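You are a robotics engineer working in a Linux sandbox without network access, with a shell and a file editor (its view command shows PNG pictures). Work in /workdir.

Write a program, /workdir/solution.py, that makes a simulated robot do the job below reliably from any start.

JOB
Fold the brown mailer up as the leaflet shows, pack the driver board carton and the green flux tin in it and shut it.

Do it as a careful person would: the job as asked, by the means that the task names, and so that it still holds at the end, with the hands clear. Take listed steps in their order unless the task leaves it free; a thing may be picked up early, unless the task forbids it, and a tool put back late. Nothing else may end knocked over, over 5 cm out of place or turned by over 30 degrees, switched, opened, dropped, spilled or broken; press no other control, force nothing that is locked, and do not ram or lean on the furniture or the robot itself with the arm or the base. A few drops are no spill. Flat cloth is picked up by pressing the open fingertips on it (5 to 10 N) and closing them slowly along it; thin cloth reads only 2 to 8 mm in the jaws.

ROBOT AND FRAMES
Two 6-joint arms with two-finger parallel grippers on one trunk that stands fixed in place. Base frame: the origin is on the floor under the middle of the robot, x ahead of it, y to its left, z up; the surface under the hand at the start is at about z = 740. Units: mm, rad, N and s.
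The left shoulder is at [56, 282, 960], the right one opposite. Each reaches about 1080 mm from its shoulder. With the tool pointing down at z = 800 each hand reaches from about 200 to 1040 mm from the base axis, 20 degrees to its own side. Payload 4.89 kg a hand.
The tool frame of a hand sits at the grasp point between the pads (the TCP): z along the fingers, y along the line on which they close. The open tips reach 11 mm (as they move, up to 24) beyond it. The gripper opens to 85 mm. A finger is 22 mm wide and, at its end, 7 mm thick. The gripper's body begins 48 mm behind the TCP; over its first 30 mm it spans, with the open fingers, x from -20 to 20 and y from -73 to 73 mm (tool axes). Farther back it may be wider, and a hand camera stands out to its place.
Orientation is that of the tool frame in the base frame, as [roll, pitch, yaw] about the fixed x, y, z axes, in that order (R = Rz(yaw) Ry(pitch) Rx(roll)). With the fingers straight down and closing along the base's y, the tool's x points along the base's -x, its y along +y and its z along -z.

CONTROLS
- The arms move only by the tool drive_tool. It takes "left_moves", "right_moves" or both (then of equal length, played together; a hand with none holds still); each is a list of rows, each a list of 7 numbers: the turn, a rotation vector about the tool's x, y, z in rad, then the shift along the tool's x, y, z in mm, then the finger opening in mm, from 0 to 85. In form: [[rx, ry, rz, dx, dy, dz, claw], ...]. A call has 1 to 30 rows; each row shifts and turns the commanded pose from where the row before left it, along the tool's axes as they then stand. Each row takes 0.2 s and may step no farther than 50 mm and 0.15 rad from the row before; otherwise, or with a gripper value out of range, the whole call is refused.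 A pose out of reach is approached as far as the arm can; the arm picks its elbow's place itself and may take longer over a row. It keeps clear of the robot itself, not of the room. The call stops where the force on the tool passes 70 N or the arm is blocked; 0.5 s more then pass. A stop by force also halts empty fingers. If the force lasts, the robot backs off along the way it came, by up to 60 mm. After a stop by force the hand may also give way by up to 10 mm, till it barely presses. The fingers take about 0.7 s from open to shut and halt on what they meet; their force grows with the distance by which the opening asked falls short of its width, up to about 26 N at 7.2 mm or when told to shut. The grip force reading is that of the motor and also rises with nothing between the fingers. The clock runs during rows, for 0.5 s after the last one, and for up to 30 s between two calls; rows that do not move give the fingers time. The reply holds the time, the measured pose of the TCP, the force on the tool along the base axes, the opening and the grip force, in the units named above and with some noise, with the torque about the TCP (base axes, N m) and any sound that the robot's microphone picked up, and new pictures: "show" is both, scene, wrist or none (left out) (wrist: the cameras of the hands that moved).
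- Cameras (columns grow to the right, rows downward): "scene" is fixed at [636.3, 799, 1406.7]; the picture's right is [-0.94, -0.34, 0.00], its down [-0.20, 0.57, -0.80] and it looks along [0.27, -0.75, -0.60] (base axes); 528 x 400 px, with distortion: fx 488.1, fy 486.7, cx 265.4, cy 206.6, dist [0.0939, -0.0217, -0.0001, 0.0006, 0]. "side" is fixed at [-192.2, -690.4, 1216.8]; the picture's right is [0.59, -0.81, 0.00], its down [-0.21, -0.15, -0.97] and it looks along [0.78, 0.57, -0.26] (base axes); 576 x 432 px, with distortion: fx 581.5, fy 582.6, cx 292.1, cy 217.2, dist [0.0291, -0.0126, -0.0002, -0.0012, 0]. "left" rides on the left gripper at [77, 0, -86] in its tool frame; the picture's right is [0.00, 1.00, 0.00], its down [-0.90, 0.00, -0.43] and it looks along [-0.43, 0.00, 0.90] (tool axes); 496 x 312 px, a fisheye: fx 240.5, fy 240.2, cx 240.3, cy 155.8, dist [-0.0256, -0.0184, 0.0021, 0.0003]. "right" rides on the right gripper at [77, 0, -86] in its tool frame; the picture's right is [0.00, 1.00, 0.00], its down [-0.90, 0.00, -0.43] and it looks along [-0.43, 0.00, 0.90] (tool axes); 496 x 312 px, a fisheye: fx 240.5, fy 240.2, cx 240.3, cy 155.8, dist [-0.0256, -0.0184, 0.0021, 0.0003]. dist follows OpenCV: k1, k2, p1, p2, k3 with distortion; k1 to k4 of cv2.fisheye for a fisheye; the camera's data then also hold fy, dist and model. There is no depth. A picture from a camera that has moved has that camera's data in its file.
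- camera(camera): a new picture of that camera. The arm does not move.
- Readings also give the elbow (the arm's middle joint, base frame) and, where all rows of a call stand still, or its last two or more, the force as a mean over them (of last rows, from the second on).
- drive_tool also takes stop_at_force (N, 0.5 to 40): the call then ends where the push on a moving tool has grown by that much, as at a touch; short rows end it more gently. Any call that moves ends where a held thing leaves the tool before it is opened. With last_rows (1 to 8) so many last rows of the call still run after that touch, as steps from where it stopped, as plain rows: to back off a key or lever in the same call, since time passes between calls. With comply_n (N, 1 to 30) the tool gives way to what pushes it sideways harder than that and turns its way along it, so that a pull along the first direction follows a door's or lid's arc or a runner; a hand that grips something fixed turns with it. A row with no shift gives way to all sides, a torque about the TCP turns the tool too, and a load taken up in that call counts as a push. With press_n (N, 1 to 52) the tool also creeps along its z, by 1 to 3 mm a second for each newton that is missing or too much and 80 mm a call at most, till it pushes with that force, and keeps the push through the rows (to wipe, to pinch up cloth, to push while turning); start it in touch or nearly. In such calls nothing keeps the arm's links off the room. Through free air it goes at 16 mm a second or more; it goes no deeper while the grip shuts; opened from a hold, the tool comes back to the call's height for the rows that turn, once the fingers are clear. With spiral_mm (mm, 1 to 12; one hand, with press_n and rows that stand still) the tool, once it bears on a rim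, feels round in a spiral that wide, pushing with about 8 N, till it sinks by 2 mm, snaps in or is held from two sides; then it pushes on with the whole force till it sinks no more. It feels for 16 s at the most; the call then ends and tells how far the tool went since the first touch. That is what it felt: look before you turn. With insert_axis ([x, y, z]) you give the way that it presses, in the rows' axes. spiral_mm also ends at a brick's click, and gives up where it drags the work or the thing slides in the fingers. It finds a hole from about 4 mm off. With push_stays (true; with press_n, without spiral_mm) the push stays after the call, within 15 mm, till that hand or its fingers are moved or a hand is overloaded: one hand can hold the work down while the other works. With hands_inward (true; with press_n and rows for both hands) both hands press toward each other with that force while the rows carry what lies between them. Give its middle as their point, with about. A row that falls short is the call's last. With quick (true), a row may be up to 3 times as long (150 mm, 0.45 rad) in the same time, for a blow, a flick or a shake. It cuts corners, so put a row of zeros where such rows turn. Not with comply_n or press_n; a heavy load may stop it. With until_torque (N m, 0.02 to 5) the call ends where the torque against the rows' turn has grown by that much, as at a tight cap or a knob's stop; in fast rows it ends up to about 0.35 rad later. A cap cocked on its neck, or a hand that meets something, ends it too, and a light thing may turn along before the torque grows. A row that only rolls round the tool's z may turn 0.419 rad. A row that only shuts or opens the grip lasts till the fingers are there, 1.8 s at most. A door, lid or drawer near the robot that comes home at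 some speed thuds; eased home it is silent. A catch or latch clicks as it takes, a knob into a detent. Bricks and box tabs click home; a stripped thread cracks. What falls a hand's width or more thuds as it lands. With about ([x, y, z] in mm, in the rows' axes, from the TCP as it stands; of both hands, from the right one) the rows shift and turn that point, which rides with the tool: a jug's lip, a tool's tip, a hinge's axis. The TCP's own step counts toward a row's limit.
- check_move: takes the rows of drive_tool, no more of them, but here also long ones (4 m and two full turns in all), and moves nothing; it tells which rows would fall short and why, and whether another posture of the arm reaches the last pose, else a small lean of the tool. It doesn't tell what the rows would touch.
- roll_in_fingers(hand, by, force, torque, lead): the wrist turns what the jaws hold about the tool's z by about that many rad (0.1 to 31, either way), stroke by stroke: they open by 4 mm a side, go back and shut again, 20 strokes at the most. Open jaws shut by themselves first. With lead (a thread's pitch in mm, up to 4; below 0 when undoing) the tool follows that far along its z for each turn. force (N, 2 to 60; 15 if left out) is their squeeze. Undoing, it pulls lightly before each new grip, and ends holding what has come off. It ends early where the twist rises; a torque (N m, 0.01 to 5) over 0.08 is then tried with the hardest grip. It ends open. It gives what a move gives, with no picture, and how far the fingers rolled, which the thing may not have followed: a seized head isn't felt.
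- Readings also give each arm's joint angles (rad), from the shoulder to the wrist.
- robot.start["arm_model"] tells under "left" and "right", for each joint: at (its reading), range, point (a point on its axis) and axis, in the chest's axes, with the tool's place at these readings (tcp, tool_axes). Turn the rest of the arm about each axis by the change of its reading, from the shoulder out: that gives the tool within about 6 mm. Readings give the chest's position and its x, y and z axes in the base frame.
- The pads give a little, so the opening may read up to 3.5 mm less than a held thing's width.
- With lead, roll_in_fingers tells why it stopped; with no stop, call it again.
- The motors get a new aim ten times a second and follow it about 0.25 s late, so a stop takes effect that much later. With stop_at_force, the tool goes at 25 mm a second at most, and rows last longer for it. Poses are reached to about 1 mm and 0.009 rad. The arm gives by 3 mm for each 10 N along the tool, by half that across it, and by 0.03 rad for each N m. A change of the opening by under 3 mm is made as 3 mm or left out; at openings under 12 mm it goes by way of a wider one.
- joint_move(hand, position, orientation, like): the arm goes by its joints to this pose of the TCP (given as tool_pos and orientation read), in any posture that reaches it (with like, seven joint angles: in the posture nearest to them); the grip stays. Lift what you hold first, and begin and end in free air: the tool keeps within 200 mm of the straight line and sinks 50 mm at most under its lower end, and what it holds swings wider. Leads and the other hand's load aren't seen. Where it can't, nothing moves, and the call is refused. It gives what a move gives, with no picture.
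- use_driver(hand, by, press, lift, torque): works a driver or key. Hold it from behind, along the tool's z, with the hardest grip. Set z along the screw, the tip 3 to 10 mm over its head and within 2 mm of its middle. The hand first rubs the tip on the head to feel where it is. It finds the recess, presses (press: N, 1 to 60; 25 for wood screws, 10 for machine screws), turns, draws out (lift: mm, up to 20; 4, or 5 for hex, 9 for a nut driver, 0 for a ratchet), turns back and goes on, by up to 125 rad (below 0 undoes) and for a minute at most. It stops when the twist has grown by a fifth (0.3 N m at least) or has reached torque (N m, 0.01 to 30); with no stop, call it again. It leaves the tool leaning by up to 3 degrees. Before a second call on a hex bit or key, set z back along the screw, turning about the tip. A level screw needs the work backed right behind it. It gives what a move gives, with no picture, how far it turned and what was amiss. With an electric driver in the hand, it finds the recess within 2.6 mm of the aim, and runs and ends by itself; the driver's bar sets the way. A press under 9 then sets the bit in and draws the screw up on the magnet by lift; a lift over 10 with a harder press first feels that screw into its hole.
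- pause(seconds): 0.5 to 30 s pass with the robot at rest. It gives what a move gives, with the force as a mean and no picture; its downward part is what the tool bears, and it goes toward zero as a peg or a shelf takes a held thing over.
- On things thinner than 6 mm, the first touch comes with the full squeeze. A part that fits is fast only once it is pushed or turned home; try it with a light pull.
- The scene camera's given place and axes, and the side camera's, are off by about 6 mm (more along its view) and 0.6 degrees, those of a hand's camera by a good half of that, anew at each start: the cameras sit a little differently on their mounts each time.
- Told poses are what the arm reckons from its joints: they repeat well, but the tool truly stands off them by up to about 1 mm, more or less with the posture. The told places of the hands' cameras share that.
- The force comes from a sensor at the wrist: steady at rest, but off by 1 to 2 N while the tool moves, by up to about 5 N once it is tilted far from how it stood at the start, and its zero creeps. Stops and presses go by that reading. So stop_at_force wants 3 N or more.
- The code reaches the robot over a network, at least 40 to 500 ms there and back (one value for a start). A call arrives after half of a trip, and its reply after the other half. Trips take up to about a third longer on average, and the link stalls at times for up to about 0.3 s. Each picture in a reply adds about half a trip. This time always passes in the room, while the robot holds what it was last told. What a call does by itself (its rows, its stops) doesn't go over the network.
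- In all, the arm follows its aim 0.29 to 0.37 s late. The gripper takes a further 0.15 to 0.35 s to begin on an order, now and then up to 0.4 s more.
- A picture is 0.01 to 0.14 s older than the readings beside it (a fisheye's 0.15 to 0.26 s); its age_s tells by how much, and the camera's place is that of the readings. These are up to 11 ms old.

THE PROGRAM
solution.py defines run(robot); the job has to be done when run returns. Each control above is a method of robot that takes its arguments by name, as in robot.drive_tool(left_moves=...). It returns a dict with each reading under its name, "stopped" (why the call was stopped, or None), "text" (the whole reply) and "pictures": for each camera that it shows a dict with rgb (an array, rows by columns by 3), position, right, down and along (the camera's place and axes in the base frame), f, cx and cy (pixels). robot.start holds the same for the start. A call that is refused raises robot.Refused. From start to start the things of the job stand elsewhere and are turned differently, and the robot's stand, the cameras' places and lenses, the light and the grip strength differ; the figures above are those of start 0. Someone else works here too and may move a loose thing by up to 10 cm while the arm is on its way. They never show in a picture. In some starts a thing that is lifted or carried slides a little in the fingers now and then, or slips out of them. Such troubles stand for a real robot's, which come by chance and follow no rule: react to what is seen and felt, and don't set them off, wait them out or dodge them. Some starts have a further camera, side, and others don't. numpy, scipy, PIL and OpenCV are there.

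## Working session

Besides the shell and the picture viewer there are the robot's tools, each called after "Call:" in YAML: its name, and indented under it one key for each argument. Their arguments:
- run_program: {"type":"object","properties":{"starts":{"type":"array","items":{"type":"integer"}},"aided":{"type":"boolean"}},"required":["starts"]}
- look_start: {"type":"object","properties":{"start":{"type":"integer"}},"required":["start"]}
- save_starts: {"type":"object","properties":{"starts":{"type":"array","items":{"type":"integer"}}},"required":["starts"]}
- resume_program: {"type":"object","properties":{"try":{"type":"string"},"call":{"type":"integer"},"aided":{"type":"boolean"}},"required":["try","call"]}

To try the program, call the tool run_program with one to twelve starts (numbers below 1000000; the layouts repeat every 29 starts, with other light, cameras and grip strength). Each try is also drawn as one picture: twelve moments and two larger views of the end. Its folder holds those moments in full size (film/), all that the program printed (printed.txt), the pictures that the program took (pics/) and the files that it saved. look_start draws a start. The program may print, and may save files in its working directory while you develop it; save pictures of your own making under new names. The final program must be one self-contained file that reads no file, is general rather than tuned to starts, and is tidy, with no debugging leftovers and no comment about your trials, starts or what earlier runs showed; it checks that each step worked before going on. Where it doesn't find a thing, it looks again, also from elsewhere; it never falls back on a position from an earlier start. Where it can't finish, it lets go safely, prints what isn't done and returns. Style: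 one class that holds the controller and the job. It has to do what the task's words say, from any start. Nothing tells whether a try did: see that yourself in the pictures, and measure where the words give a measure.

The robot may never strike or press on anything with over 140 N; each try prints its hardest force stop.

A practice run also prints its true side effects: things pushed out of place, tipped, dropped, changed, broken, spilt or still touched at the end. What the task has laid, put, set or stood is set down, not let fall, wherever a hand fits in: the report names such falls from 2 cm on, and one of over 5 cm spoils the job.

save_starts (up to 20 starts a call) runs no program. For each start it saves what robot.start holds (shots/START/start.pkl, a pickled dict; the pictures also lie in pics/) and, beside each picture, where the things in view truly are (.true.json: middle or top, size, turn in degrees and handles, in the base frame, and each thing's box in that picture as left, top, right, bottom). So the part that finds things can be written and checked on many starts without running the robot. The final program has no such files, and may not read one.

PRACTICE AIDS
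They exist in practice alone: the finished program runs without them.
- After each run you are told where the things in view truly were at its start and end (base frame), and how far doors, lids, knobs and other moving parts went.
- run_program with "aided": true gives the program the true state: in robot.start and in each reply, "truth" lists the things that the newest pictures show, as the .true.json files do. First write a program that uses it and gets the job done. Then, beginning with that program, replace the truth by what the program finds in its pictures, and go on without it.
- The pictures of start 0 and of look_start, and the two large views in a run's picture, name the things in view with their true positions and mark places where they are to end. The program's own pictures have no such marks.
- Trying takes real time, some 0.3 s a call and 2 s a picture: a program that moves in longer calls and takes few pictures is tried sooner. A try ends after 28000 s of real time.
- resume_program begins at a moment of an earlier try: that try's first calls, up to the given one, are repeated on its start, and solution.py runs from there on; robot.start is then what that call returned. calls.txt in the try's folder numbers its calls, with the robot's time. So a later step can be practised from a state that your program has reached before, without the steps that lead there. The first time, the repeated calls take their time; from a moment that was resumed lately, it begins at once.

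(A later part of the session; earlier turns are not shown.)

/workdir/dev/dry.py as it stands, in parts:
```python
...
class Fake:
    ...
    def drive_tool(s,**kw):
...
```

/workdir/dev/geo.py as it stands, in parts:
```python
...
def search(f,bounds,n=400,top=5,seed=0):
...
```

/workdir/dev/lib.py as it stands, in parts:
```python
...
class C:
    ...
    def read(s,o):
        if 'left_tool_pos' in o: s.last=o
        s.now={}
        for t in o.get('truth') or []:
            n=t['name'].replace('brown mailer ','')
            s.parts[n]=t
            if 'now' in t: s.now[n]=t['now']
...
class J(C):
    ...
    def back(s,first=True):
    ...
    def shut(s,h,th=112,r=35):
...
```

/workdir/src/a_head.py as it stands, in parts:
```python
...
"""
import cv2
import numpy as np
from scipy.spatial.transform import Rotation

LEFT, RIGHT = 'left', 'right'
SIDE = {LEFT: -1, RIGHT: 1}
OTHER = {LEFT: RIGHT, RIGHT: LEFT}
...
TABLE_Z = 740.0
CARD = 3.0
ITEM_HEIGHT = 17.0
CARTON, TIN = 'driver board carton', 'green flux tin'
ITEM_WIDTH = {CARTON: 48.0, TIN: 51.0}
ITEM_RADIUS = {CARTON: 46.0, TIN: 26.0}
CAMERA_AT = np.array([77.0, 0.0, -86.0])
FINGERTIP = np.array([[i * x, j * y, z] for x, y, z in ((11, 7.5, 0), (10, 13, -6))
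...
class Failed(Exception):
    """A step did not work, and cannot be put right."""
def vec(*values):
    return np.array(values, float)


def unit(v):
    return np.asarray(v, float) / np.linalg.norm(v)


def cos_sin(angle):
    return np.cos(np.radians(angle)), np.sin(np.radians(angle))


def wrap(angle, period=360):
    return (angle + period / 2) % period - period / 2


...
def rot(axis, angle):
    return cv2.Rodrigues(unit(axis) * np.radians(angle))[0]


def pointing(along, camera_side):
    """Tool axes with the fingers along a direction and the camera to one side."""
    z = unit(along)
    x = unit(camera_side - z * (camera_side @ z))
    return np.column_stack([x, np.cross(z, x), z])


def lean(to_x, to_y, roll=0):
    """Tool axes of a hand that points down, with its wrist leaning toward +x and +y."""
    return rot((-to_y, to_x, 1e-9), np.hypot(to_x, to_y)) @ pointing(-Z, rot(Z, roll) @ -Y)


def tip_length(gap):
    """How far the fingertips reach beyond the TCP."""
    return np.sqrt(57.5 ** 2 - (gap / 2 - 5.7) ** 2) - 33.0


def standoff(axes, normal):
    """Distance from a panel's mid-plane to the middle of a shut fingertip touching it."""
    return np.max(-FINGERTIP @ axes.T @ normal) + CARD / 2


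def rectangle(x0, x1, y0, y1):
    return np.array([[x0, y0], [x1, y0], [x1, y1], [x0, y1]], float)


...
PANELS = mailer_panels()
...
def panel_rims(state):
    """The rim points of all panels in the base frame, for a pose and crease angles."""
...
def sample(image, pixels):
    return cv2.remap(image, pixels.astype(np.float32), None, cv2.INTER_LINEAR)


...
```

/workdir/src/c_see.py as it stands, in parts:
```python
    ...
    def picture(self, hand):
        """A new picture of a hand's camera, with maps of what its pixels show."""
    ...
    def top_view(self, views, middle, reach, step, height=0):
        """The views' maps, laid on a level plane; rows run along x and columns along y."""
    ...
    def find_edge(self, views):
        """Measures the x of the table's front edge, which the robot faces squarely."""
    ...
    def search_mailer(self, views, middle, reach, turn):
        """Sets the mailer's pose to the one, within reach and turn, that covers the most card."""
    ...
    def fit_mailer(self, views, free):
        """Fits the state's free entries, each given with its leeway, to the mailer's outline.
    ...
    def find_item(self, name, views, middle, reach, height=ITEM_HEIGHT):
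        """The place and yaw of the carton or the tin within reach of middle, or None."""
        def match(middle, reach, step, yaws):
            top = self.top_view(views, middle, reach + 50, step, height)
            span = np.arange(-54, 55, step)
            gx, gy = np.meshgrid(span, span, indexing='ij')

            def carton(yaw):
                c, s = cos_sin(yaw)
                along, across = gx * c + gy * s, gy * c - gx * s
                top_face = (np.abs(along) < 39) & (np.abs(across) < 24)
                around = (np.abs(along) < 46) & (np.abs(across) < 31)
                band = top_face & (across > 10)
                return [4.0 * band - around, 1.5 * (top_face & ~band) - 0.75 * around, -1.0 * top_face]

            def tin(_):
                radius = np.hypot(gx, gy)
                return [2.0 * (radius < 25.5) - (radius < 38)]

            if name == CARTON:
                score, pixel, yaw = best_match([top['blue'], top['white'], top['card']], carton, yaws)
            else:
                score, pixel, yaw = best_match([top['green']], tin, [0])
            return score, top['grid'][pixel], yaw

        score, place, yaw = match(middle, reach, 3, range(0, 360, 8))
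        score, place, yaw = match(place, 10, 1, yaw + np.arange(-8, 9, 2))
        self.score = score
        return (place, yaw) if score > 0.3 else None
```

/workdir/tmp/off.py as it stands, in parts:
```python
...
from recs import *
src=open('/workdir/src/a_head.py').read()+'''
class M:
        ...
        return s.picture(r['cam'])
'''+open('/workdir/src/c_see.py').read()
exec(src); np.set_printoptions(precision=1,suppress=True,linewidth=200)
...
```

```bash
cd /workdir && python3 - <<'E'
s=open('src/a_head.py').read()
s=s.replace('''import cv2
import numpy as np
''','''import re

import cv2
import numpy as np
''')
s=s.replace('''CAMERA_AT =''','''ITEM_SPOT = {CARTON: -36.0, TIN: 36.0}
OPEN = 85.0
REACH = 880.0
FOLD_Y, FOLD_YAW = 190.0, -90.0
PACK_LEAN, PACK_TILT = 22.0, 14.0
POSE_LEEWAY = {'x': 30, 'y': 30, 'yaw': 10}
CAMERA_AT =''')
s=s.replace('''def tip_length(gap):''','''def slant(azimuth, tilt, camera_side):
    """Tool axes of a hand whose wrist is tilted from the vertical toward an azimuth."""
    c, s = cos_sin(tilt)
    return pointing(-vec(*cos_sin(azimuth), 0) * s - Z * c, camera_side)


def camera_pose(place, target, camera_side):
    """The pose of an open hand whose camera, at place, looks at target past the fingers."""
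    axes = pointing(np.subtract(target, place), camera_side) @ rot(Y, 13)
    return place - axes @ CAMERA_AT, axes, OPEN


def shifted(pose, shift=0.0, gap=None):
    return pose[0] + shift, pose[1], pose[2] if gap is None else gap


def turn_between(a, b):
    return Rotation.from_matrix(a[1].T @ b[1]).as_rotvec()


def between(a, b, share):
    return a[0] + share * (b[0] - a[0]), a[1] @ cv2.Rodrigues(share * turn_between(a, b))[0], b[2]


def plan_track(paths, step):
    """Cuts the hands' paths, which are played together, into rows of at most step."""
    track, start = [], {hand: poses[0] for hand, poses in paths.items()}
    for i in range(1, max(map(len, paths.values()))):
        goal = {hand: poses[min(i, len(poses) - 1)] for hand, poses in paths.items()}
        count = 1 + int(0.999 * max(max(np.linalg.norm(goal[hand][0] - start[hand][0]) / step,
                                        np.linalg.norm(turn_between(start[hand], goal[hand])) / 0.13)
                                    for hand in paths))
        track += [{hand: between(start[hand], goal[hand], (j + 1) / count) for hand in paths} for j in range(count)]
        start = goal
    return track


def rows_along(poses):
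    return [np.r_[turn_between(a, b), (b[0] - a[0]) @ a[1], b[2]].tolist() for a, b in zip(poses, poses[1:])]


def tip_length(gap):''')
s=s.replace('''def rectangle(''','''def on_arc(angle, radius, offset):
    """Where a point of a panel, offset to its underside, is once the panel is folded by angle."""
    c, s = cos_sin(angle)
    return radius * c + offset * s, radius * s - offset * c


def rectangle(''')
open('src/a_head.py','w').write(s)
c=open('src/c_see.py').read()
c=c.replace('''        self.score = score
        return (place, yaw) if score > 0.3 else None''','''        return (place, yaw) if score > 0.55 else None''')
open('src/c_see.py','w').write(c)
E
cat > src/b_move.py <<'E'


class MailerJob:
    """Drives the robot, keeps track of the mailer and does the job step by step."""

    def __init__(self, robot):
        self.robot = robot
        self.reading = robot.start
        self.shoulder = {hand: np.add(robot.start['chest position'], robot.start['arm_model'][hand]['point'][0])
                         for hand in SIDE}
        self.aim = {hand: (*self.measured(hand), OPEN) for hand in SIDE}
        self.off_aim = set()
        self.heard = ''
        self.holder = None
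        self.carrier = None
        self.state = dict.fromkeys([*POSE_LEEWAY, *PANELS, *self.mount_leeway()], 0.0)
        self.table_tint = {}
        self.edge = None
        self.items = {}

    # ---- moving ----

    def measured(self, hand):
        return (vec(*self.reading[f'{hand}_tool_pos']),
                Rotation.from_euler('xyz', self.reading[f'{hand}_orientation']).as_matrix())

    def gap(self, hand):
        return self.reading[f'{hand}_finger_gap']

    def drive(self, paths, step=40, hold=0, **options):
        """Drives the hands through their poses (TCP, tool axes, opening). Tells if a touch ended it."""
        track = plan_track({hand: [self.aim[hand], *poses] for hand, poses in paths.items()}, step)
        track += track[-1:] * hold
        while track:
            rows, track = track[:30], track[30:]
            moves = {f'{hand}_moves': rows_along([self.aim[hand], *(row[hand] for row in rows)]) for hand in paths}
            self.reading = self.robot.drive_tool(**moves, **options)
            self.heard += self.reading.get('heard') or ''
            stop, pressing = self.reading['stopped'], 'press_n' in options
            short = not pressing and any(np.linalg.norm(self.measured(hand)[0] - rows[-1][hand][0]) > 25
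                                         for hand in paths)
            for hand in paths:
                unsure = stop or pressing or short or hand in self.off_aim
                self.aim[hand] = (*self.measured(hand), rows[-1][hand][2]) if unsure else rows[-1][hand]
            self.off_aim = self.off_aim | set(paths) if pressing or short else self.off_aim - set(paths)
            if stop and 'left the tool' in stop:
                number = re.search(r'row (\d+)', stop)
                track = rows[int(number[1]) - 1 if number else -1:] + track
                return self.drive({hand: [row[hand] for row in track] for hand in paths}, step, **options)
            if stop and 'stop_at_force' in options:
                return True
            if stop or short:
                raise Failed(stop or 'a pose is out of reach')
        return False

    def move(self, hand, *poses, **options):
        return self.drive({hand: poses}, **options)

    def press(self, hand, force, toward=-Z, hold=2):
        """Pushes along a direction of the box frame; the push stays until the hand moves."""
        axis = self.box_axes() @ unit(toward) @ self.aim[hand][1]
        self.move(hand, self.aim[hand], hold=hold, press_n=force, push_stays=True, insert_axis=axis.tolist())

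    def box_axes(self):
        return rot(Z, self.state['yaw'])

    def point(self, *xyz):
        """A point of the box frame in the base frame."""
        return vec(self.state['x'], self.state['y'], TABLE_Z) + self.box_axes() @ xyz

    def at(self, tip, axes, gap=0):
        """The pose that puts the fingertips at a point, with point and axes in the box frame."""
        axes = self.box_axes() @ axes
        return self.point(*tip) - axes[:, 2] * tip_length(gap), axes, gap

    def resting(self, hand):
        return self.at((SIDE[hand] * 190, -70, 180), lean(SIDE[hand] * 30, -12))

    def withdraw(self, hand):
        """Lets go, backs out along the fingers and goes to wait beside the mailer."""
        if self.gap(hand) > 1.5 and self.aim[hand][2] == 0:
            self.move(hand, shifted(self.aim[hand], gap=min(self.gap(hand) + 26, OPEN)), hold=3)
        if hand == self.holder:
            self.holder = None
        out = shifted(self.aim[hand], -95 * self.aim[hand][1][:, 2])
        self.move(hand, out)
        self.move(hand, shifted(self.aim[hand], Z * max(0, TABLE_Z + 120 - out[0][2])), self.resting(hand))

    def steady(self, hand):
        """Has one hand hold the mailer: by its side wall once that stands, before that by its floor."""
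        if self.holder == hand:
            return
        if self.holder:
            self.withdraw(self.holder)
        self.holder, k = hand, SIDE[hand]
        if self.state[f'{hand} inner wall'] < 45:
            self.pin_floor(hand, k * 30, 0, lean(k * 45, -4))
            return
        axes = lean(0, -26)
        self.move(hand, self.at((k * 89.5, -47, 110), axes, 45), self.at((k * 89.5, -9, 29), axes, 45))
        self.move(hand, self.at((k * 89.5, -9, 24), axes), hold=3)
        if not 5 < self.gap(hand) < 16:
            raise Failed(f'the {hand} wall is not between the fingers')

    def pin_floor(self, hand, x, y, axes, heights=(70, 15, 0), step=40):
        level = CARD + standoff(axes, Z) + 1.5
        self.move(hand, *(self.at((x, y, level + z), axes) for z in heights), step=step)
        self.press(hand, 25)
E
cat > src/d_look.py <<'E'

    @staticmethod
    def mount_leeway():
        return {(hand, i): 3 if i < 3 else 0.35 for hand in SIDE for i in range(6)}

    def look(self, hand, place, target, camera_side):
        self.move(hand, camera_pose(place, target, camera_side), hold=3)
        return self.picture(hand)

    def look_from(self, hand, place, target, camera_side):
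        """A picture from a place in the box frame."""
        return self.look(hand, self.point(*place), self.point(*target), self.box_axes() @ camera_side)

    def survey(self, aside=0):
        """Pictures of the whole work area, by both hands."""
        views = []
        for x in (670, 850):
            self.drive({hand: [camera_pose(vec(595, y + aside, 1180), vec(x, y + aside, TABLE_Z), -X)]
                        for hand, y in ((LEFT, 205), (RIGHT, -120))}, hold=3)
            views += [self.picture(hand) for hand in SIDE]
        return views

    def find_things(self):
        """Finds the table's edge, the flat mailer, the carton and the tin."""
        views = []
        for aside in (0, -70, 70):
            views += self.survey(aside)
            self.search_mailer(views, (790, 150), 260, 180)
            self.items = {name: self.find_item(name, views, (820, 20), 340) for name in ITEM_WIDTH}
            if self.fit_mailer(views, POSE_LEEWAY) > 0.3 and self.find_edge(views) and all(self.items.values()):
                return views
        raise Failed('the mailer, the carton, the tin or the edge of the table is not to be seen')

    def find_blank(self, middle):
        """Measures the pose of the flat mailer, which is expected about middle."""
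        target = vec(middle[0] + 30, middle[1], TABLE_Z)
        self.drive({LEFT: [camera_pose(target + (-60, 0, 400), target, -X)],
                    RIGHT: [(vec(560, -200, 900), rot(Z, FOLD_YAW) @ lean(15, -15), 0)]}, hold=3)
        views = [self.picture(LEFT)]
        self.search_mailer(views, middle, 160, 180)
        if self.fit_mailer(views, POSE_LEEWAY) < 0.6:
            self.find_things()

    def calibrate(self):
        """Fits the cameras' mounts, the flat mailer's pose and the table's edge to views all round."""
        views = [self.look_from(hand, place, (0, 40, 0), side) for hand, place, side in (
            (LEFT, (70, 40, 380), X), (LEFT, (0, 20, 330), -Y), (LEFT, (-70, 40, 380), -X))]
        self.move(LEFT, self.resting(LEFT))
        views += [self.look_from(RIGHT, place, (20, 20, 0), side) for place, side in (
            ((130, -90, 310), -Y), ((200, 0, 310), X))]
        self.move(RIGHT, self.resting(RIGHT))
        if self.fit_mailer(views, {**POSE_LEEWAY, **self.mount_leeway()}) < 0.6 or not self.find_edge(views):
            raise Failed('the mailer does not match its outline')

    def inspect(self, station, *creases):
        """Measures the mailer's pose and the given creases in a picture from one of four stations."""
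        hand, *where = {
            'above': (LEFT, (0, -120, 420), (0, 20, 60), -Y),
            'level': (LEFT, (-290, -20, 190), (0, 0, 50), Z),
            LEFT: (LEFT, (-200, -10, 330), (-60, 0, 30), -X),
            RIGHT: (RIGHT, (200, -10, 330), (60, 0, 30), X)}[station]
        view = self.look_from(hand, *where)
        self.fit_folds(view, creases)
        return view

    def fit_folds(self, view, creases):
        return 1

    def expect(self, crease, least):
        if self.state[crease] < least:
            raise Failed(f'the {crease} has sprung back to {self.state[crease]:.0f} degrees')
E
cat > src/e_job.py <<'E'

    # ---- the carton and the tin ----

    def clearance(self, views, middle, reach, ignore=None):
        """A function that tells how far points about middle are from other things on the table."""
        top = self.top_view(views, middle, reach, 3)
        taken = (top['known'] - top['table'] - top['card'] > 0.5) & (top['grid'][..., 0] > self.edge)
        if ignore:
            taken &= np.linalg.norm(top['grid'] - self.items[ignore][0], axis=2) > ITEM_RADIUS[ignore] + 14
        taken = cv2.morphologyEx(taken.astype(np.uint8), cv2.MORPH_OPEN, np.ones((3, 3), np.uint8))
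        distance = 3 * np.minimum(cv2.distanceTransform(1 - taken, cv2.DIST_L2, 5), 100)
        return lambda points: sample(distance, (points - top['grid'][0, 0])[None, :, ::-1] / 3)[0]

    @staticmethod
    def grip_pose(name, place, heading, tilt, gap):
        """The pose of a hand round an item, leaning toward heading, as its camera does."""
        axes = rot(Z, heading + 90) @ lean(0, -tilt)
        tip = vec(*place, TABLE_Z + 3 + 11 * cos_sin(tilt)[1])
        return tip - axes[:, 2] * tip_length(ITEM_WIDTH[name]), axes, gap

    def choose_grip(self, name, place, yaw, room):
        """The best hand, heading and lean within reach; the grip that suits packing comes first."""
        choices = []
        for hand in SIDE:
            homeward = np.degrees(np.arctan2(*(self.shoulder[hand][:2] - place)[::-1]))
            for heading in yaw + np.arange(0, 360, 180 if name == CARTON else 15):
                c, s = cos_sin(heading)
                crowding = np.maximum(30 - room(place + np.outer([-62, -48, 48, 62], [-s, c])), 0).max()
                for tilt in (PACK_LEAN, 29, 36):
                    tcp, axes, _ = self.grip_pose(name, place, heading, tilt, OPEN)
                    wrist = tcp + 110 * Z - 242 * axes[:, 2]
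                    swing = abs(wrap(heading - homeward))
                    if np.linalg.norm(wrist - self.shoulder[hand]) < REACH and swing < 110:
                        choices.append((100 * (hand == LEFT) + 3 * tilt + 2 * crowding + swing / 8, hand, heading, tilt))
        if not choices:
            raise Failed(f'the {name} is out of reach')
        return min(choices)[1:]

    def locate(self, name):
        """Looks for an item where it was last, then over the whole table. Returns the views."""
        place = vec(*self.items[name][0], TABLE_Z)
        views = [self.look(RIGHT, vec(min(place[0] - 110, 740), min(place[1] - 50, 0), 1090), place, -X)]
        found = self.find_item(name, views, place, 130)
        for aside in (0, -70, 70):
            if not found:
                views = self.survey(aside)
                found = self.find_item(name, views, (820, 20), 340)
                self.move(LEFT, self.resting(LEFT))
        if not found:
            raise Failed(f'the {name} is not to be seen')
        self.items[name] = found
        return views

    def pick(self, name):
        """Lifts an item off the table. Returns the hand and its lean."""
        views = self.locate(name)
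        room = self.clearance(views, self.items[name][0], 220, name)
        hand, heading, tilt = self.choose_grip(name, *self.items[name], room)
        if hand == LEFT:
            self.move(RIGHT, self.resting(RIGHT))
        place, yaw = self.items[name]
        self.move(hand, shifted(self.grip_pose(name, place, heading, tilt, OPEN), 110 * Z), hold=3)
        found = self.find_item(name, [self.picture(hand)], place, 120)
        self.items[name] = found or self.items[name]
        if not found or np.linalg.norm(found[0] - place) > 25:
            raise Failed(f'the {name} has moved')
        grip = self.grip_pose(name, found[0], heading + wrap(found[1] - yaw, 180), tilt, OPEN)
        self.move(hand, shifted(grip, 60 * Z), shifted(grip, 26 * Z))
        if self.move(hand, grip, step=5, stop_at_force=8):
            raise Failed(f'something is in the way of the {name}')
        self.move(hand, shifted(grip, gap=0), hold=3)
        self.carrier = hand
        self.check_grip(name)
        self.move(hand, shifted(grip, 75 * Z, 0), step=20)
        self.check_grip(name)
        return hand, heading, tilt

    def check_grip(self, name):
        if abs(self.gap(self.carrier) - ITEM_WIDTH[name] + 2) > 6:
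            raise Failed(f'the {name} is not in the fingers')

    def set_down(self, pose):
        """Lowers what is held toward a pose until it touches, and lets go. Returns how far short that was."""
        hand, self.carrier = self.carrier, None
        self.move(hand, shifted(pose, -3 * Z), step=4, stop_at_force=5)
        short = self.measured(hand)[0][2] - pose[0][2]
        self.move(hand, shifted(self.aim[hand], gap=min(self.gap(hand) + 13, OPEN)), hold=3)
        return short

    def in_the_way(self, places, radius):
        """Which places lie in the flat mailer's way to the table's edge, or in the right arm's."""
        x, y = (np.atleast_2d(places) - (self.edge, FOLD_Y)).T
        turn = wrap(FOLD_YAW - self.state['yaw'])
        stations = [vec(*self.point(0, 20, 0)[:2], self.state['yaw']), vec(*self.blank_goal(turn), self.state['yaw']),
                    vec(*self.blank_goal(turn), self.state['yaw'] + turn), vec(*self.blank_goal(0), self.state['yaw'] + turn)]
        swept = []
        for a, b in zip(stations, stations[1:]):
            for *hub, yaw in np.linspace(a, b, 20):
                middle = hub - 20 * rot(Z, yaw)[:2, 1]
                swept += panel_rims(dict(self.state, x=middle[0], y=middle[1], yaw=yaw))
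        distance, _ = KDTree(np.concatenate(swept)[:, 0, :2]).query(np.atleast_2d(places))
        return (distance < radius + 15) | ((x < 190) & (y > -285)) | ((x < 55) & (y > -420))

    def park(self, name, views):
        """Puts an item on a free spot where the right hand can take it for packing."""
        middle = vec(self.edge + 230, FOLD_Y - 310)
        spots = middle + np.mgrid[-100:61:10, -130:71:10].reshape(2, -1).T
        cost = np.linalg.norm(spots - middle, axis=1) + 5 * np.maximum(90 - self.clearance(views, middle, 240, name)(spots), 0)
        spot = spots[np.argmin(cost + 1000 * self.in_the_way(spots, ITEM_RADIUS[name] + 10))]
        hand, heading, tilt = self.pick(name) if not self.carrier else self.grip
        homeward = np.degrees(np.arctan2(*(self.shoulder[RIGHT][:2] - spot)[::-1]))
        pose = self.grip_pose(name, spot, homeward if hand == RIGHT else 180, tilt, 0)
        self.move(hand, shifted(pose, 75 * Z), shifted(pose, 15 * Z), step=25)
        self.check_grip(name)
        self.set_down(pose)
        self.items[name] = (spot, homeward)
        self.move(hand, shifted(self.aim[hand], 130 * Z))

    def clear_the_way(self):
        """Finds the things, and parks those items that are in the way."""
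        for _ in range(5):
            views = self.find_things()
            names = [name for name, (place, _) in self.items.items() if self.in_the_way(place, ITEM_RADIUS[name])[0]]
            if not names:
                return
            self.park(names[0], views)
        raise Failed('the way is not clear')

    def pack(self, name):
        """Sets an item on its side of the box's floor, tilted so that the hand clears the wall."""
        if self.holder:
            self.withdraw(self.holder)
        self.inspect('above')
        self.move(LEFT, self.resting(LEFT))
        views = self.locate(name)
        room = self.clearance(views, self.items[name][0], 220, name)
        if self.choose_grip(name, *self.items[name], room)[::2] != (RIGHT, PACK_LEAN):
            self.park(name, views)
        self.pick(name)
        spot, tilt = ITEM_SPOT[name], rot(Y, -np.sign(ITEM_SPOT[name]) * PACK_TILT)

        def over(x, y, z):
            tip = tilt @ vec(0, 0, 3 + 11 * cos_sin(PACK_LEAN)[1])
            low = CARD + ITEM_WIDTH[name] / 2 * cos_sin(PACK_TILT)[1]
            return shifted(self.at(tip + (x, y, low + z), tilt @ lean(0, -PACK_LEAN), ITEM_WIDTH[name]), gap=0)

        self.move(RIGHT, over(180, -50, 80), over(spot, -45, 75), over(spot, -9, 68), step=25)
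        self.check_grip(name)
        if self.move(RIGHT, over(spot, -8, 55), over(spot, 0, 25), step=5, stop_at_force=8):
            raise Failed(f'the {name} does not go into the box')
        self.set_down(over(spot, 0, 0))
        gap = self.aim[RIGHT][2]
        self.move(RIGHT, *(shifted(pose, gap=gap) for pose in (over(spot, 0, 20), over(spot, -12, 65), over(spot, -50, 110))),
                  self.resting(RIGHT))
        found = self.find_item(name, [self.inspect('above')], self.point(0, 0, 0), 70, CARD + ITEM_HEIGHT)
        if not found:
            raise Failed(f'the {name} is not in the box')

    # ---- the flat mailer ----

    def blank_goal(self, turn):
        """Where the flat mailer's middle is to go: a place with room to turn, then the table's edge."""
        return vec(self.edge + 150, FOLD_Y + 25) if abs(turn) > 20 else vec(self.edge + 69, FOLD_Y + 5)

    def slide_blank(self, slack):
        """Drags the flat mailer with the fingertips until its front wall overhangs the table's edge.

        The card slips under the fingers, and follows them by about two thirds.
        """
        follows = 0.65
        for _ in range(12):
            turn = wrap(FOLD_YAW - self.state['yaw'])
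            hub = self.point(0, 20, 0)[:2]
            shift = self.blank_goal(turn) - hub
            if np.all(np.abs([turn, *shift]) < slack * vec(0.5, 1, 3)):
                return
            travel = shift / follows
            if np.linalg.norm(shift) > 30:
                shift, travel = vec(shift, travel) * min(1, 130 / np.linalg.norm(shift))
                strokes = {LEFT: [hub + (shift - travel) / 2, hub + (shift + travel) / 2]}
            else:
                sweep = np.clip(turn / follows, -100, 100)
                travel *= min(1, 20 / np.linalg.norm(travel))
                strokes = {hand: [hub + travel * (t + 0.3) - k * 110 * vec(*cos_sin(90 + sweep * t))
                                  for t in np.linspace(-0.5, 0.5, int(abs(sweep) / 8) + 2)] for hand, k in SIDE.items()}
            self.stroke(strokes)
            self.find_blank(hub + shift)
        raise Failed('the mailer does not slide into place')

    def stroke(self, strokes):
        """Draws the shut fingertips along lines on the flat mailer, pressed a little into it."""
        def on_card(hand, place, height):
            axes = rot(Z, FOLD_YAW) @ lean(SIDE[hand] * 15, -15)
            tip = vec(*place, TABLE_Z + CARD / 2 + standoff(axes, Z) + height)
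            return tip - axes[:, 2] * tip_length(0), axes, 0

        self.drive({hand: [on_card(hand, line[0], z) for z in (60, 8)] for hand, line in strokes.items()})
        self.drive({hand: [on_card(hand, place, -3) for place in line[:1] + line] for hand, line in strokes.items()},
                   step=8, hold=1)
        self.drive({hand: [on_card(hand, line[-1], 50)] for hand, line in strokes.items()})

    def place_blank(self):
        self.find_blank(self.point(0, 20, 0))
        self.slide_blank(slack=12)
        self.calibrate()
        self.slide_blank(slack=3)

    # ---- folding ----

    def fold_back_wall(self):
        """The right hand tips the lid up over the table's edge; the left gets under it and folds it over."""
        low = slant(-73, 66, -Z)

        def under_lid(angle, x=-58):
            y, z = on_arc(angle, 190, np.interp(angle, [15, 40, 100], [44, 29, 15]))
            return self.at((x, 56.5 + y, 1.5 + z), slant(180, 55, vec(0, *cos_sin(min(1.2 * angle, 90)))))

        def on_wall(angle, radius=44, x=35, to_x=-18, off=0):
            axes = lean(to_x, np.interp(angle, [90, 125, 160], [30, 14, 0]), 90)
            y, z = on_arc(angle, radius, standoff(axes, vec(0, *on_arc(angle, 0, 1))) + off)
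            return self.at((x, 56.5 + y, 1.5 + z), axes)

        beside = slant(180, 55, Y)
        self.drive({LEFT: [self.at((-150, 150, 120), lean(-35, 0, 80)), self.at((-105, 243, 70), beside),
                           self.at((-100, 243, 17), beside)],
                    RIGHT: [self.at((110, -140, 150), slant(-60, 35, -Y)), self.at((30, -95, 60), low),
                            self.at((30, -95, 16), low)]})
        self.move(RIGHT, self.at((30, -95, -7), low), step=6)
        self.move(LEFT, self.at((-58, 243, 17), beside), step=15)
        self.move(RIGHT, self.at((30, -95, 25), low), step=14)
        self.pin_floor(RIGHT, 76, -23, low, heights=(28, 0), step=14)
        self.move(LEFT, *map(under_lid, range(20, 91, 7)))
        self.move(LEFT, *map(under_lid, np.linspace(97, 132, 5)),
                  on_wall(130, 150, -30, -28), on_wall(128, 100, 0, -20), on_wall(126), step=25)
        self.move(LEFT, *map(on_wall, np.linspace(131, 152, 5)))
        self.move(RIGHT, shifted(self.aim[RIGHT], 15 * Z))
        self.move(RIGHT, self.at((110, -135, 35), low), self.at((110, -160, 20), lean(5, -65)))
        self.move(LEFT, on_wall(154), on_wall(154, off=-10), step=5, hold=18)
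        self.move(LEFT, on_wall(150, off=3), on_wall(125), on_wall(100, off=5), on_wall(90, 110, off=30),
                  self.at((-130, 130, 230), lean(-30, 10, 70)), self.at((-130, 70, 290), lean(-20, 0, 40)))
        self.state['back wall'] = 90
        self.inspect('above', 'back wall')
        self.expect('back wall', 75)

    def fold_front_wall(self):
        """The right hand comes up under the overhanging wall while the left holds the floor down."""
        def on_wall(angle, off=0):
            axes = lean(np.interp(angle, [60, 150], [5, 20]), np.interp(angle, [0, 60, 150], [-65, -58, -5]))
            normal = vec(0, *on_arc(angle, 0, 1)) * (1, -1, 1)
            y, z = on_arc(angle, 42, standoff(axes, normal) + off + np.interp(angle, [0, 30], [8, 0]))
            return self.at((40, -56.5 - y, 1.5 + z), axes)

        axes = lean(-10, -23)
        self.drive({LEFT: [self.at((-70, -50, 190), axes)],
                    RIGHT: [self.at((110, -160, 20), lean(5, -65)), self.at((40, -140, -20), lean(5, -65)), on_wall(0, 4)]})
        self.pin_floor(LEFT, -35, 31, axes)
        self.move(RIGHT, *map(on_wall, np.linspace(5, 146, 17)))
        self.move(LEFT, self.at((-42, 8, 75), axes), self.at((-110, -10, 150), lean(-35, -10)))
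        self.move(RIGHT, on_wall(154), on_wall(154, -10), step=5, hold=18)
        self.move(RIGHT, on_wall(150, 3), on_wall(125), on_wall(100, 3), on_wall(85, 20),
                  self.at((60, -130, 70), lean(20, -40)), self.resting(RIGHT))
        self.state['front wall'] = 90
        self.inspect('above', 'front wall')
        self.expect('front wall', 75)

    def carry(self, hand, overhang):
        """Slides the held mailer, squarely, until its middle is so far from the table's edge."""
        tcp, axes, gap = self.aim[hand]
        tcp, axes = (tcp - self.point(0, 0, 0)) @ self.box_axes(), self.box_axes().T @ axes
        self.state.update(x=self.edge + overhang, y=FOLD_Y - 5, yaw=FOLD_YAW)
        self.move(hand, (self.point(*tcp), self.box_axes() @ axes, gap), step=12)

    def pull_to_edge(self):
        """Draws the mailer by its front wall to where the side walls overhang the table's edge."""
        for _ in range(3):
            if abs(self.state['x'] - self.edge - 26) < 3 and abs(wrap(self.state['yaw'] - FOLD_YAW)) < 2 \
                    and abs(self.state['y'] - FOLD_Y) < 20:
                return
            axes, clear = lean(-15, 0, -90), self.at((-60, -40, 130), lean(-25, -4, -30), 50)
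            self.move(LEFT, clear, self.at((-30, -60, 90), axes, 50), self.at((-30, -60, 30), axes, 50))
            self.move(LEFT, self.at((-30, -57, 30), axes), hold=3)
            self.carry(LEFT, 26)
            self.move(LEFT, shifted(self.aim[LEFT], gap=30), hold=3)
            self.move(LEFT, self.at((-30, -57, 90), axes, 30), self.at((-60, -40, 130), lean(-25, -4, -30), 30))
            self.inspect('above')
        raise Failed('the mailer does not come to the edge of the table')

    def fold_ears(self, hand):
        """Folds in the front and back ear on one side, well past square, as they spring back."""
        k = SIDE[hand]
        self.steady(OTHER[hand])
        for name, end in ((f'{hand} front ear', -1), (f'{hand} back ear', 1)):
            def on_ear(angle, off=0, radius=38, z=16):
                axes = lean(k * 50, end * np.interp(angle, [0, 90], [15, 0]))
                normal = vec(*on_arc(angle, 0, 1), 0) * (k, -end, 0)
                x, y = on_arc(angle, radius, standoff(axes, normal) + off)
                return self.at((k * (90 + x), end * (58 - y), z), axes)

            self.move(hand, on_ear(-25, 10, 85, 70), on_ear(-25, 10, 75), on_ear(-25, 8))
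            self.move(hand, *map(on_ear, np.linspace(-20, 152, 15)), hold=10)
            self.move(hand, *map(on_ear, np.linspace(137, 60, 5)), on_ear(60, 25, 38, 30), on_ear(60, 60, 38, 70))
            self.state[name] = 90
        self.move(hand, self.resting(hand))
        self.inspect(hand, f'{hand} front ear', f'{hand} back ear')
        self.move(hand, self.resting(hand))
        self.expect(f'{hand} front ear', 45)
        self.expect(f'{hand} back ear', 45)

    def fold_side_wall(self, hand):
        """Lifts a side wall by its overhanging corner, rolls it over the ears and presses its tabs home."""
        k = SIDE[hand]
        self.steady(OTHER[hand])

        def under(angle, off=0, y=-38, radius=106):
            axes = lean(k * np.interp(angle, [0, 45, 95], [58, 55, 30]), -5, k * np.interp(angle, [35, 95], [0, 90]))
            nx, nz = on_arc(angle, 0, 1)
            x, z = on_arc(angle, radius, standoff(axes, vec(k * nx, 0, nz)) + off + np.interp(angle, [0, 40], [9, 0]))
            return self.at((k * (93 + x), y, 1.5 + z), axes)

        def over(angle):
            axes = lean(k * np.interp(angle, [0, 90, 140], [30, 15, 0]), -3, k * 90)
            nx, nz = on_arc(90 + angle, 0, 1)
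            x, z = on_arc(90 + angle, np.interp(angle, [0, 60, 120], [48, 44, 53]), standoff(axes, vec(k * nx, 0, nz)))
            return self.at((k * (np.interp(angle, [0, 90, 180], [93, 89, 86.1]) + x),
                            np.interp(angle, [0, 120], [-36, -20]), 59.7 + z), axes)

        beside, inside, above = under(0, 5, -45, 145), lean(-k * 14, -3, k * 90), lean(k * 5, -3, k * 90)
        self.move(hand, shifted(beside, 90 * Z), beside)
        self.move(hand, under(0, 5), *map(under, np.linspace(0, 90, 12)), step=20)
        self.move(hand, *map(over, np.linspace(10, 135, 12)),
                  self.at((k * 47, -12, 18), inside), self.at((k * 55, -8, 10), inside), step=15)
        self.heard = ''
        if self.state[f'{OTHER[hand]} inner wall'] < 45:
            self.press(OTHER[hand], 45)
        self.move(hand, self.at((k * 76, -8, 14), inside), step=4)
        self.press(hand, 26, (k, 0, 0.2), hold=10)
        self.move(hand, self.at((k * 40, -8, 25), inside))
        self.move(hand, self.at((k * 55, 0, 75), above), self.at((k * 80, 5, 72), above),
                  self.at((k * 80, 5, 64), above), step=20)
        self.press(hand, 28, hold=8)
        self.move(hand, shifted(self.aim[hand], 45 * Z))
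        self.move(hand, self.at((k * 130, -30, 140), lean(k * 20, -5, k * 45)), self.resting(hand))
        if 'click' not in self.heard:
            raise Failed(f'the tabs of the {hand} wall did not click home')
        self.state.update({f'{hand} {name}': 90 for name in ('outer wall', 'wall top', 'inner wall')})
        if self.state[f'{OTHER[hand]} inner wall'] < 45:
            self.withdraw(OTHER[hand])
        self.inspect('above')

    def fold_flap(self):
        """Pinches the tuck flap from the side and creases it, the lid leaning back a little."""
        self.steady(RIGHT)
        upright = lean(-40, 0, 90)

        def on_flap(angle, gap=0, out=0):
            lid = rot(X, -np.interp(angle, [50, 105], [0, 9]))
            flap = lid @ rot(X, angle)
            tip = vec(0, 57.5, 59.5) + 109.5 * lid[:, 2] + flap @ (vec(-48, 0, 24) - upright[:, 2] * out)
            return shifted(self.at(tip, flap @ upright), gap=gap)

        self.move(LEFT, self.at((-150, -20, 230), lean(-35, 0), 40), on_flap(0, 40, 70), on_flap(0, 40))
        self.move(LEFT, on_flap(0), hold=3)
        self.move(LEFT, *map(on_flap, np.linspace(7, 108, 15)), hold=10)
        self.move(LEFT, *map(on_flap, np.linspace(101, 60, 7)), on_flap(58, 24), hold=3)
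        self.move(LEFT, on_flap(58, 24, 70), self.at((-150, -50, 260), lean(-30, -10, 30)))
        self.state['flap'] = 55
        self.inspect('above', 'flap')
        self.expect('flap', 35)

    def fold_wing(self, hand):
        k = SIDE[hand]
        self.steady(OTHER[hand])

        def on_wing(angle, off=0, radius=32, z=87):
            axes = lean(k * np.interp(angle, [90, 170], [55, 35]), np.interp(angle, [0, 90, 170], [15, -10, -42]))
            normal = vec(*on_arc(angle, 0, 1), 0) * (k, -1, 0)
            x, y = on_arc(angle, radius, standoff(axes, normal) + off)
            return self.at((k * (82 + x), 58 - y, z), axes)

        self.move(hand, self.resting(hand), on_wing(40, 30, 110, 170), on_wing(0, 15, 85), on_wing(0, 10))
        self.move(hand, *map(on_wing, np.linspace(0, 168, 17)), on_wing(168, -8), hold=15)
        self.move(hand, *map(on_wing, np.linspace(158, 80, 7)), on_wing(80, 50), self.resting(hand))
        self.state[f'{hand} wing'] = 95
        self.inspect(hand, f'{hand} wing')
        self.move(hand, self.resting(hand))
        self.expect(f'{hand} wing', 70)

    def push_onto_table(self):
        self.steady(LEFT)
        self.carry(LEFT, 100)
        self.withdraw(LEFT)

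    def shut_lid(self):
        """The left hand's two fingers curl the flap, lower the lid and tuck it in; the right holds the box."""
        def fingers(front, back):
            span = back - front
            return self.at((front + back) / 2, lean(0, -np.degrees(np.arctan2(span[2], span[1])), -90), np.linalg.norm(span))

        def astride(rise, curl=112, slack=0):
            """One finger on the flap and one on the lid, which rises at an angle from its crease."""
            (c, s), (flap_c, flap_s) = cos_sin(rise), cos_sin(rise - curl)
            crease, normal = vec(0, 57, 59.5), vec(0, s, c)
            front = crease + vec(0, -109.5 * c - 35 * flap_c + 1.5 * flap_s + np.clip(37 * flap_s, 0, 7.5),
                                 109.5 * s + 35 * flap_s + 1.5 * flap_c)
            toward = vec(0, *cos_sin(np.interp(rise, [22, 60, 90], [26, 8, 0])))
            return fingers(front, front + toward * (1.5 + slack - (front - crease) @ normal) / (toward @ normal))

        ledge = lean(25, 0, 90)
        self.move(RIGHT, self.at((170, -20, 130), lean(35, -10, 30)), self.at((125, -20, 120), ledge),
                  self.at((99, 0, 75), ledge), self.at((99, 0, 62), ledge))
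        self.press(RIGHT, 25)
        start = astride(90, 45, 12)
        self.move(LEFT, self.at((-60, -40, 270), lean(-15, 0, -60), start[2]), shifted(start, 30 * Z), start)
        self.move(LEFT, *(astride(90, curl, np.interp(curl, [45, 90, 112], [12, 8, 1])) for curl in np.linspace(52, 112, 9)))
        self.move(LEFT, *map(astride, np.r_[86:49:-4, 47:31:-3, 30:19:-2]), step=5, hold=2)
        self.move(LEFT, fingers(vec(0, -56, 72), vec(0, -15, 84)), fingers(vec(0, -68, 66), vec(0, -19, 74)),
                  fingers(vec(0, -74, 48), vec(0, -25, 56)), step=4, hold=10)
        self.move(LEFT, fingers(vec(0, -74, 68), vec(0, -25, 76)), fingers(vec(0, -90, 108), vec(0, -41, 116)), step=6)
        self.withdraw(RIGHT)
        self.state.update(lid=90, flap=90)
        self.inspect('above', 'lid')
        self.move(LEFT, self.resting(LEFT))
        self.inspect('level', 'lid')
        self.move(LEFT, self.resting(LEFT))
        self.expect('lid', 85)

    # ---- the job ----

    def clear_hands(self):
        """Sets down what is carried and takes both hands away."""
        if self.carrier and self.gap(self.carrier) > 10:
            tcp, axes, gap = self.aim[self.carrier]
            self.set_down((vec(*tcp[:2], TABLE_Z + 25), axes, gap))
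        self.carrier = None
        for hand in sorted(SIDE, key=lambda hand: hand == self.holder):
            self.withdraw(hand)

    def attempt(self, step, *arguments):
        """Does a step, and after a mishap does it again from clear hands."""
        for tries_left in (2, 1, 0):
            try:
                return step(*arguments)
            except (Failed, self.robot.Refused):
                self.clear_hands()
                if not tries_left:
                    raise

    def steps(self):
        return [
            ('clear the way', self.clear_the_way),
            ('bring the mailer to the edge of the table', self.place_blank),
            ('fold the back wall', self.fold_back_wall),
            ('fold the front wall', self.fold_front_wall),
            ('let the side walls overhang', self.pull_to_edge),
            ('fold the right ears', self.fold_ears, RIGHT),
            ('fold the right wall', self.fold_side_wall, RIGHT),
            ('fold the left ears', self.fold_ears, LEFT),
            ('fold the left wall', self.fold_side_wall, LEFT),
            ('fold the tuck flap', self.fold_flap),
            ('fold the left wing', self.fold_wing, LEFT),
            ('fold the right wing', self.fold_wing, RIGHT),
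            ('push the box onto the table', self.push_onto_table),
            (f'pack the {CARTON}', self.pack, CARTON),
            (f'pack the {TIN}', self.pack, TIN),
            ('shut the lid', self.shut_lid)]

    def run(self):
        steps = self.steps()
        while steps:
            try:
                self.attempt(*steps[0][1:])
            except (Failed, self.robot.Refused) as trouble:
                print(f'Stopped, as {trouble}. Not done: {", ".join(step[0] for step in steps)}.')
                return
            steps.pop(0)
        print('The mailer is folded, packed and shut.')


def run(robot):
    MailerJob(robot).run()
E
sed -i 's/^from scipy.spatial.transform import Rotation/from scipy.spatial import KDTree\nfrom scipy.spatial.transform import Rotation/' src/a_head.py
cat src/[a-e]_*.py > tmp/final.py; python3 -c "import ast;ast.parse(open('tmp/final.py').read())"; wc tmp/final.py; sed -n 1,12p runs/031_start0/calls.txt | cut -c1-200; grep -h -o 'STOP.*' runs/*/log.txt | cut -c1-90 | sed 's/[0-9]\+/N/g' | sort | uniq -c | sort -rn | head -12; grep -h 'NOTE' runs/*/log.txt | cut -c1-200 | sed 's/[0-9]\+/N/g' | sort | uniq -c | sort -rn | head -14
```

```text
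 1082  6508 54538 tmp/final.py
1 1.8 s drive_tool
2 2.2 s camera
3 2.8 s camera
4 4.7 s drive_tool
5 5.0 s camera
6 5.6 s camera
7 8.4 s drive_tool
8 12.4 s drive_tool
9 14.1 s drive_tool
10 21.3 s drive_tool
11 23.6 s drive_tool
12 24.9 s drive_tool
      4 STOP row N (left hand): the held thing left the tool; the commanded pose i |box(-N N N)N b
      3 STOP row N (left hand): the force on the tool passed its limit at N N (th |box(-N N N)-N
      2 STOP row N (left hand): the force on the tool passed its limit at N N (th |box(-N -N N)N
      2 STOP row N (left hand): the arm was blocked (forearm on something outside |box(N -N N)-
      1 STOP row N (right hand): the held thing left the tool; the commanded pose  |box(N -N N)N 
      1 STOP row N (left hand): the held thing left the tool; the commanded pose i |box(N N N)N 
      1 STOP row N (left hand): the held thing left the tool; the commanded pose i |box(N -N N)N l
      1 STOP row N (left hand): the held thing left the tool; the commanded pose i |box(N -N N)N 
      1 STOP row N (left hand): the held thing left the tool; the commanded pose i |box(N -N N)N
      1 STOP row N (left hand): the held thing left the tool; the commanded pose i |box(N -N N)
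      1 STOP row N (left hand): the force on the tool changed by as much as was a |box(-N N N)-N 
     63    NOTE hardest press of base, trunk or arm so far: N N
     15    NOTE stops so far: N, the hardest at N N
      7    NOTE stopped in row N (left hand): the held thing left the tool; the commanded pose is now the measured one
      2    NOTE heard: click, click
      1    NOTE heard: thud
```

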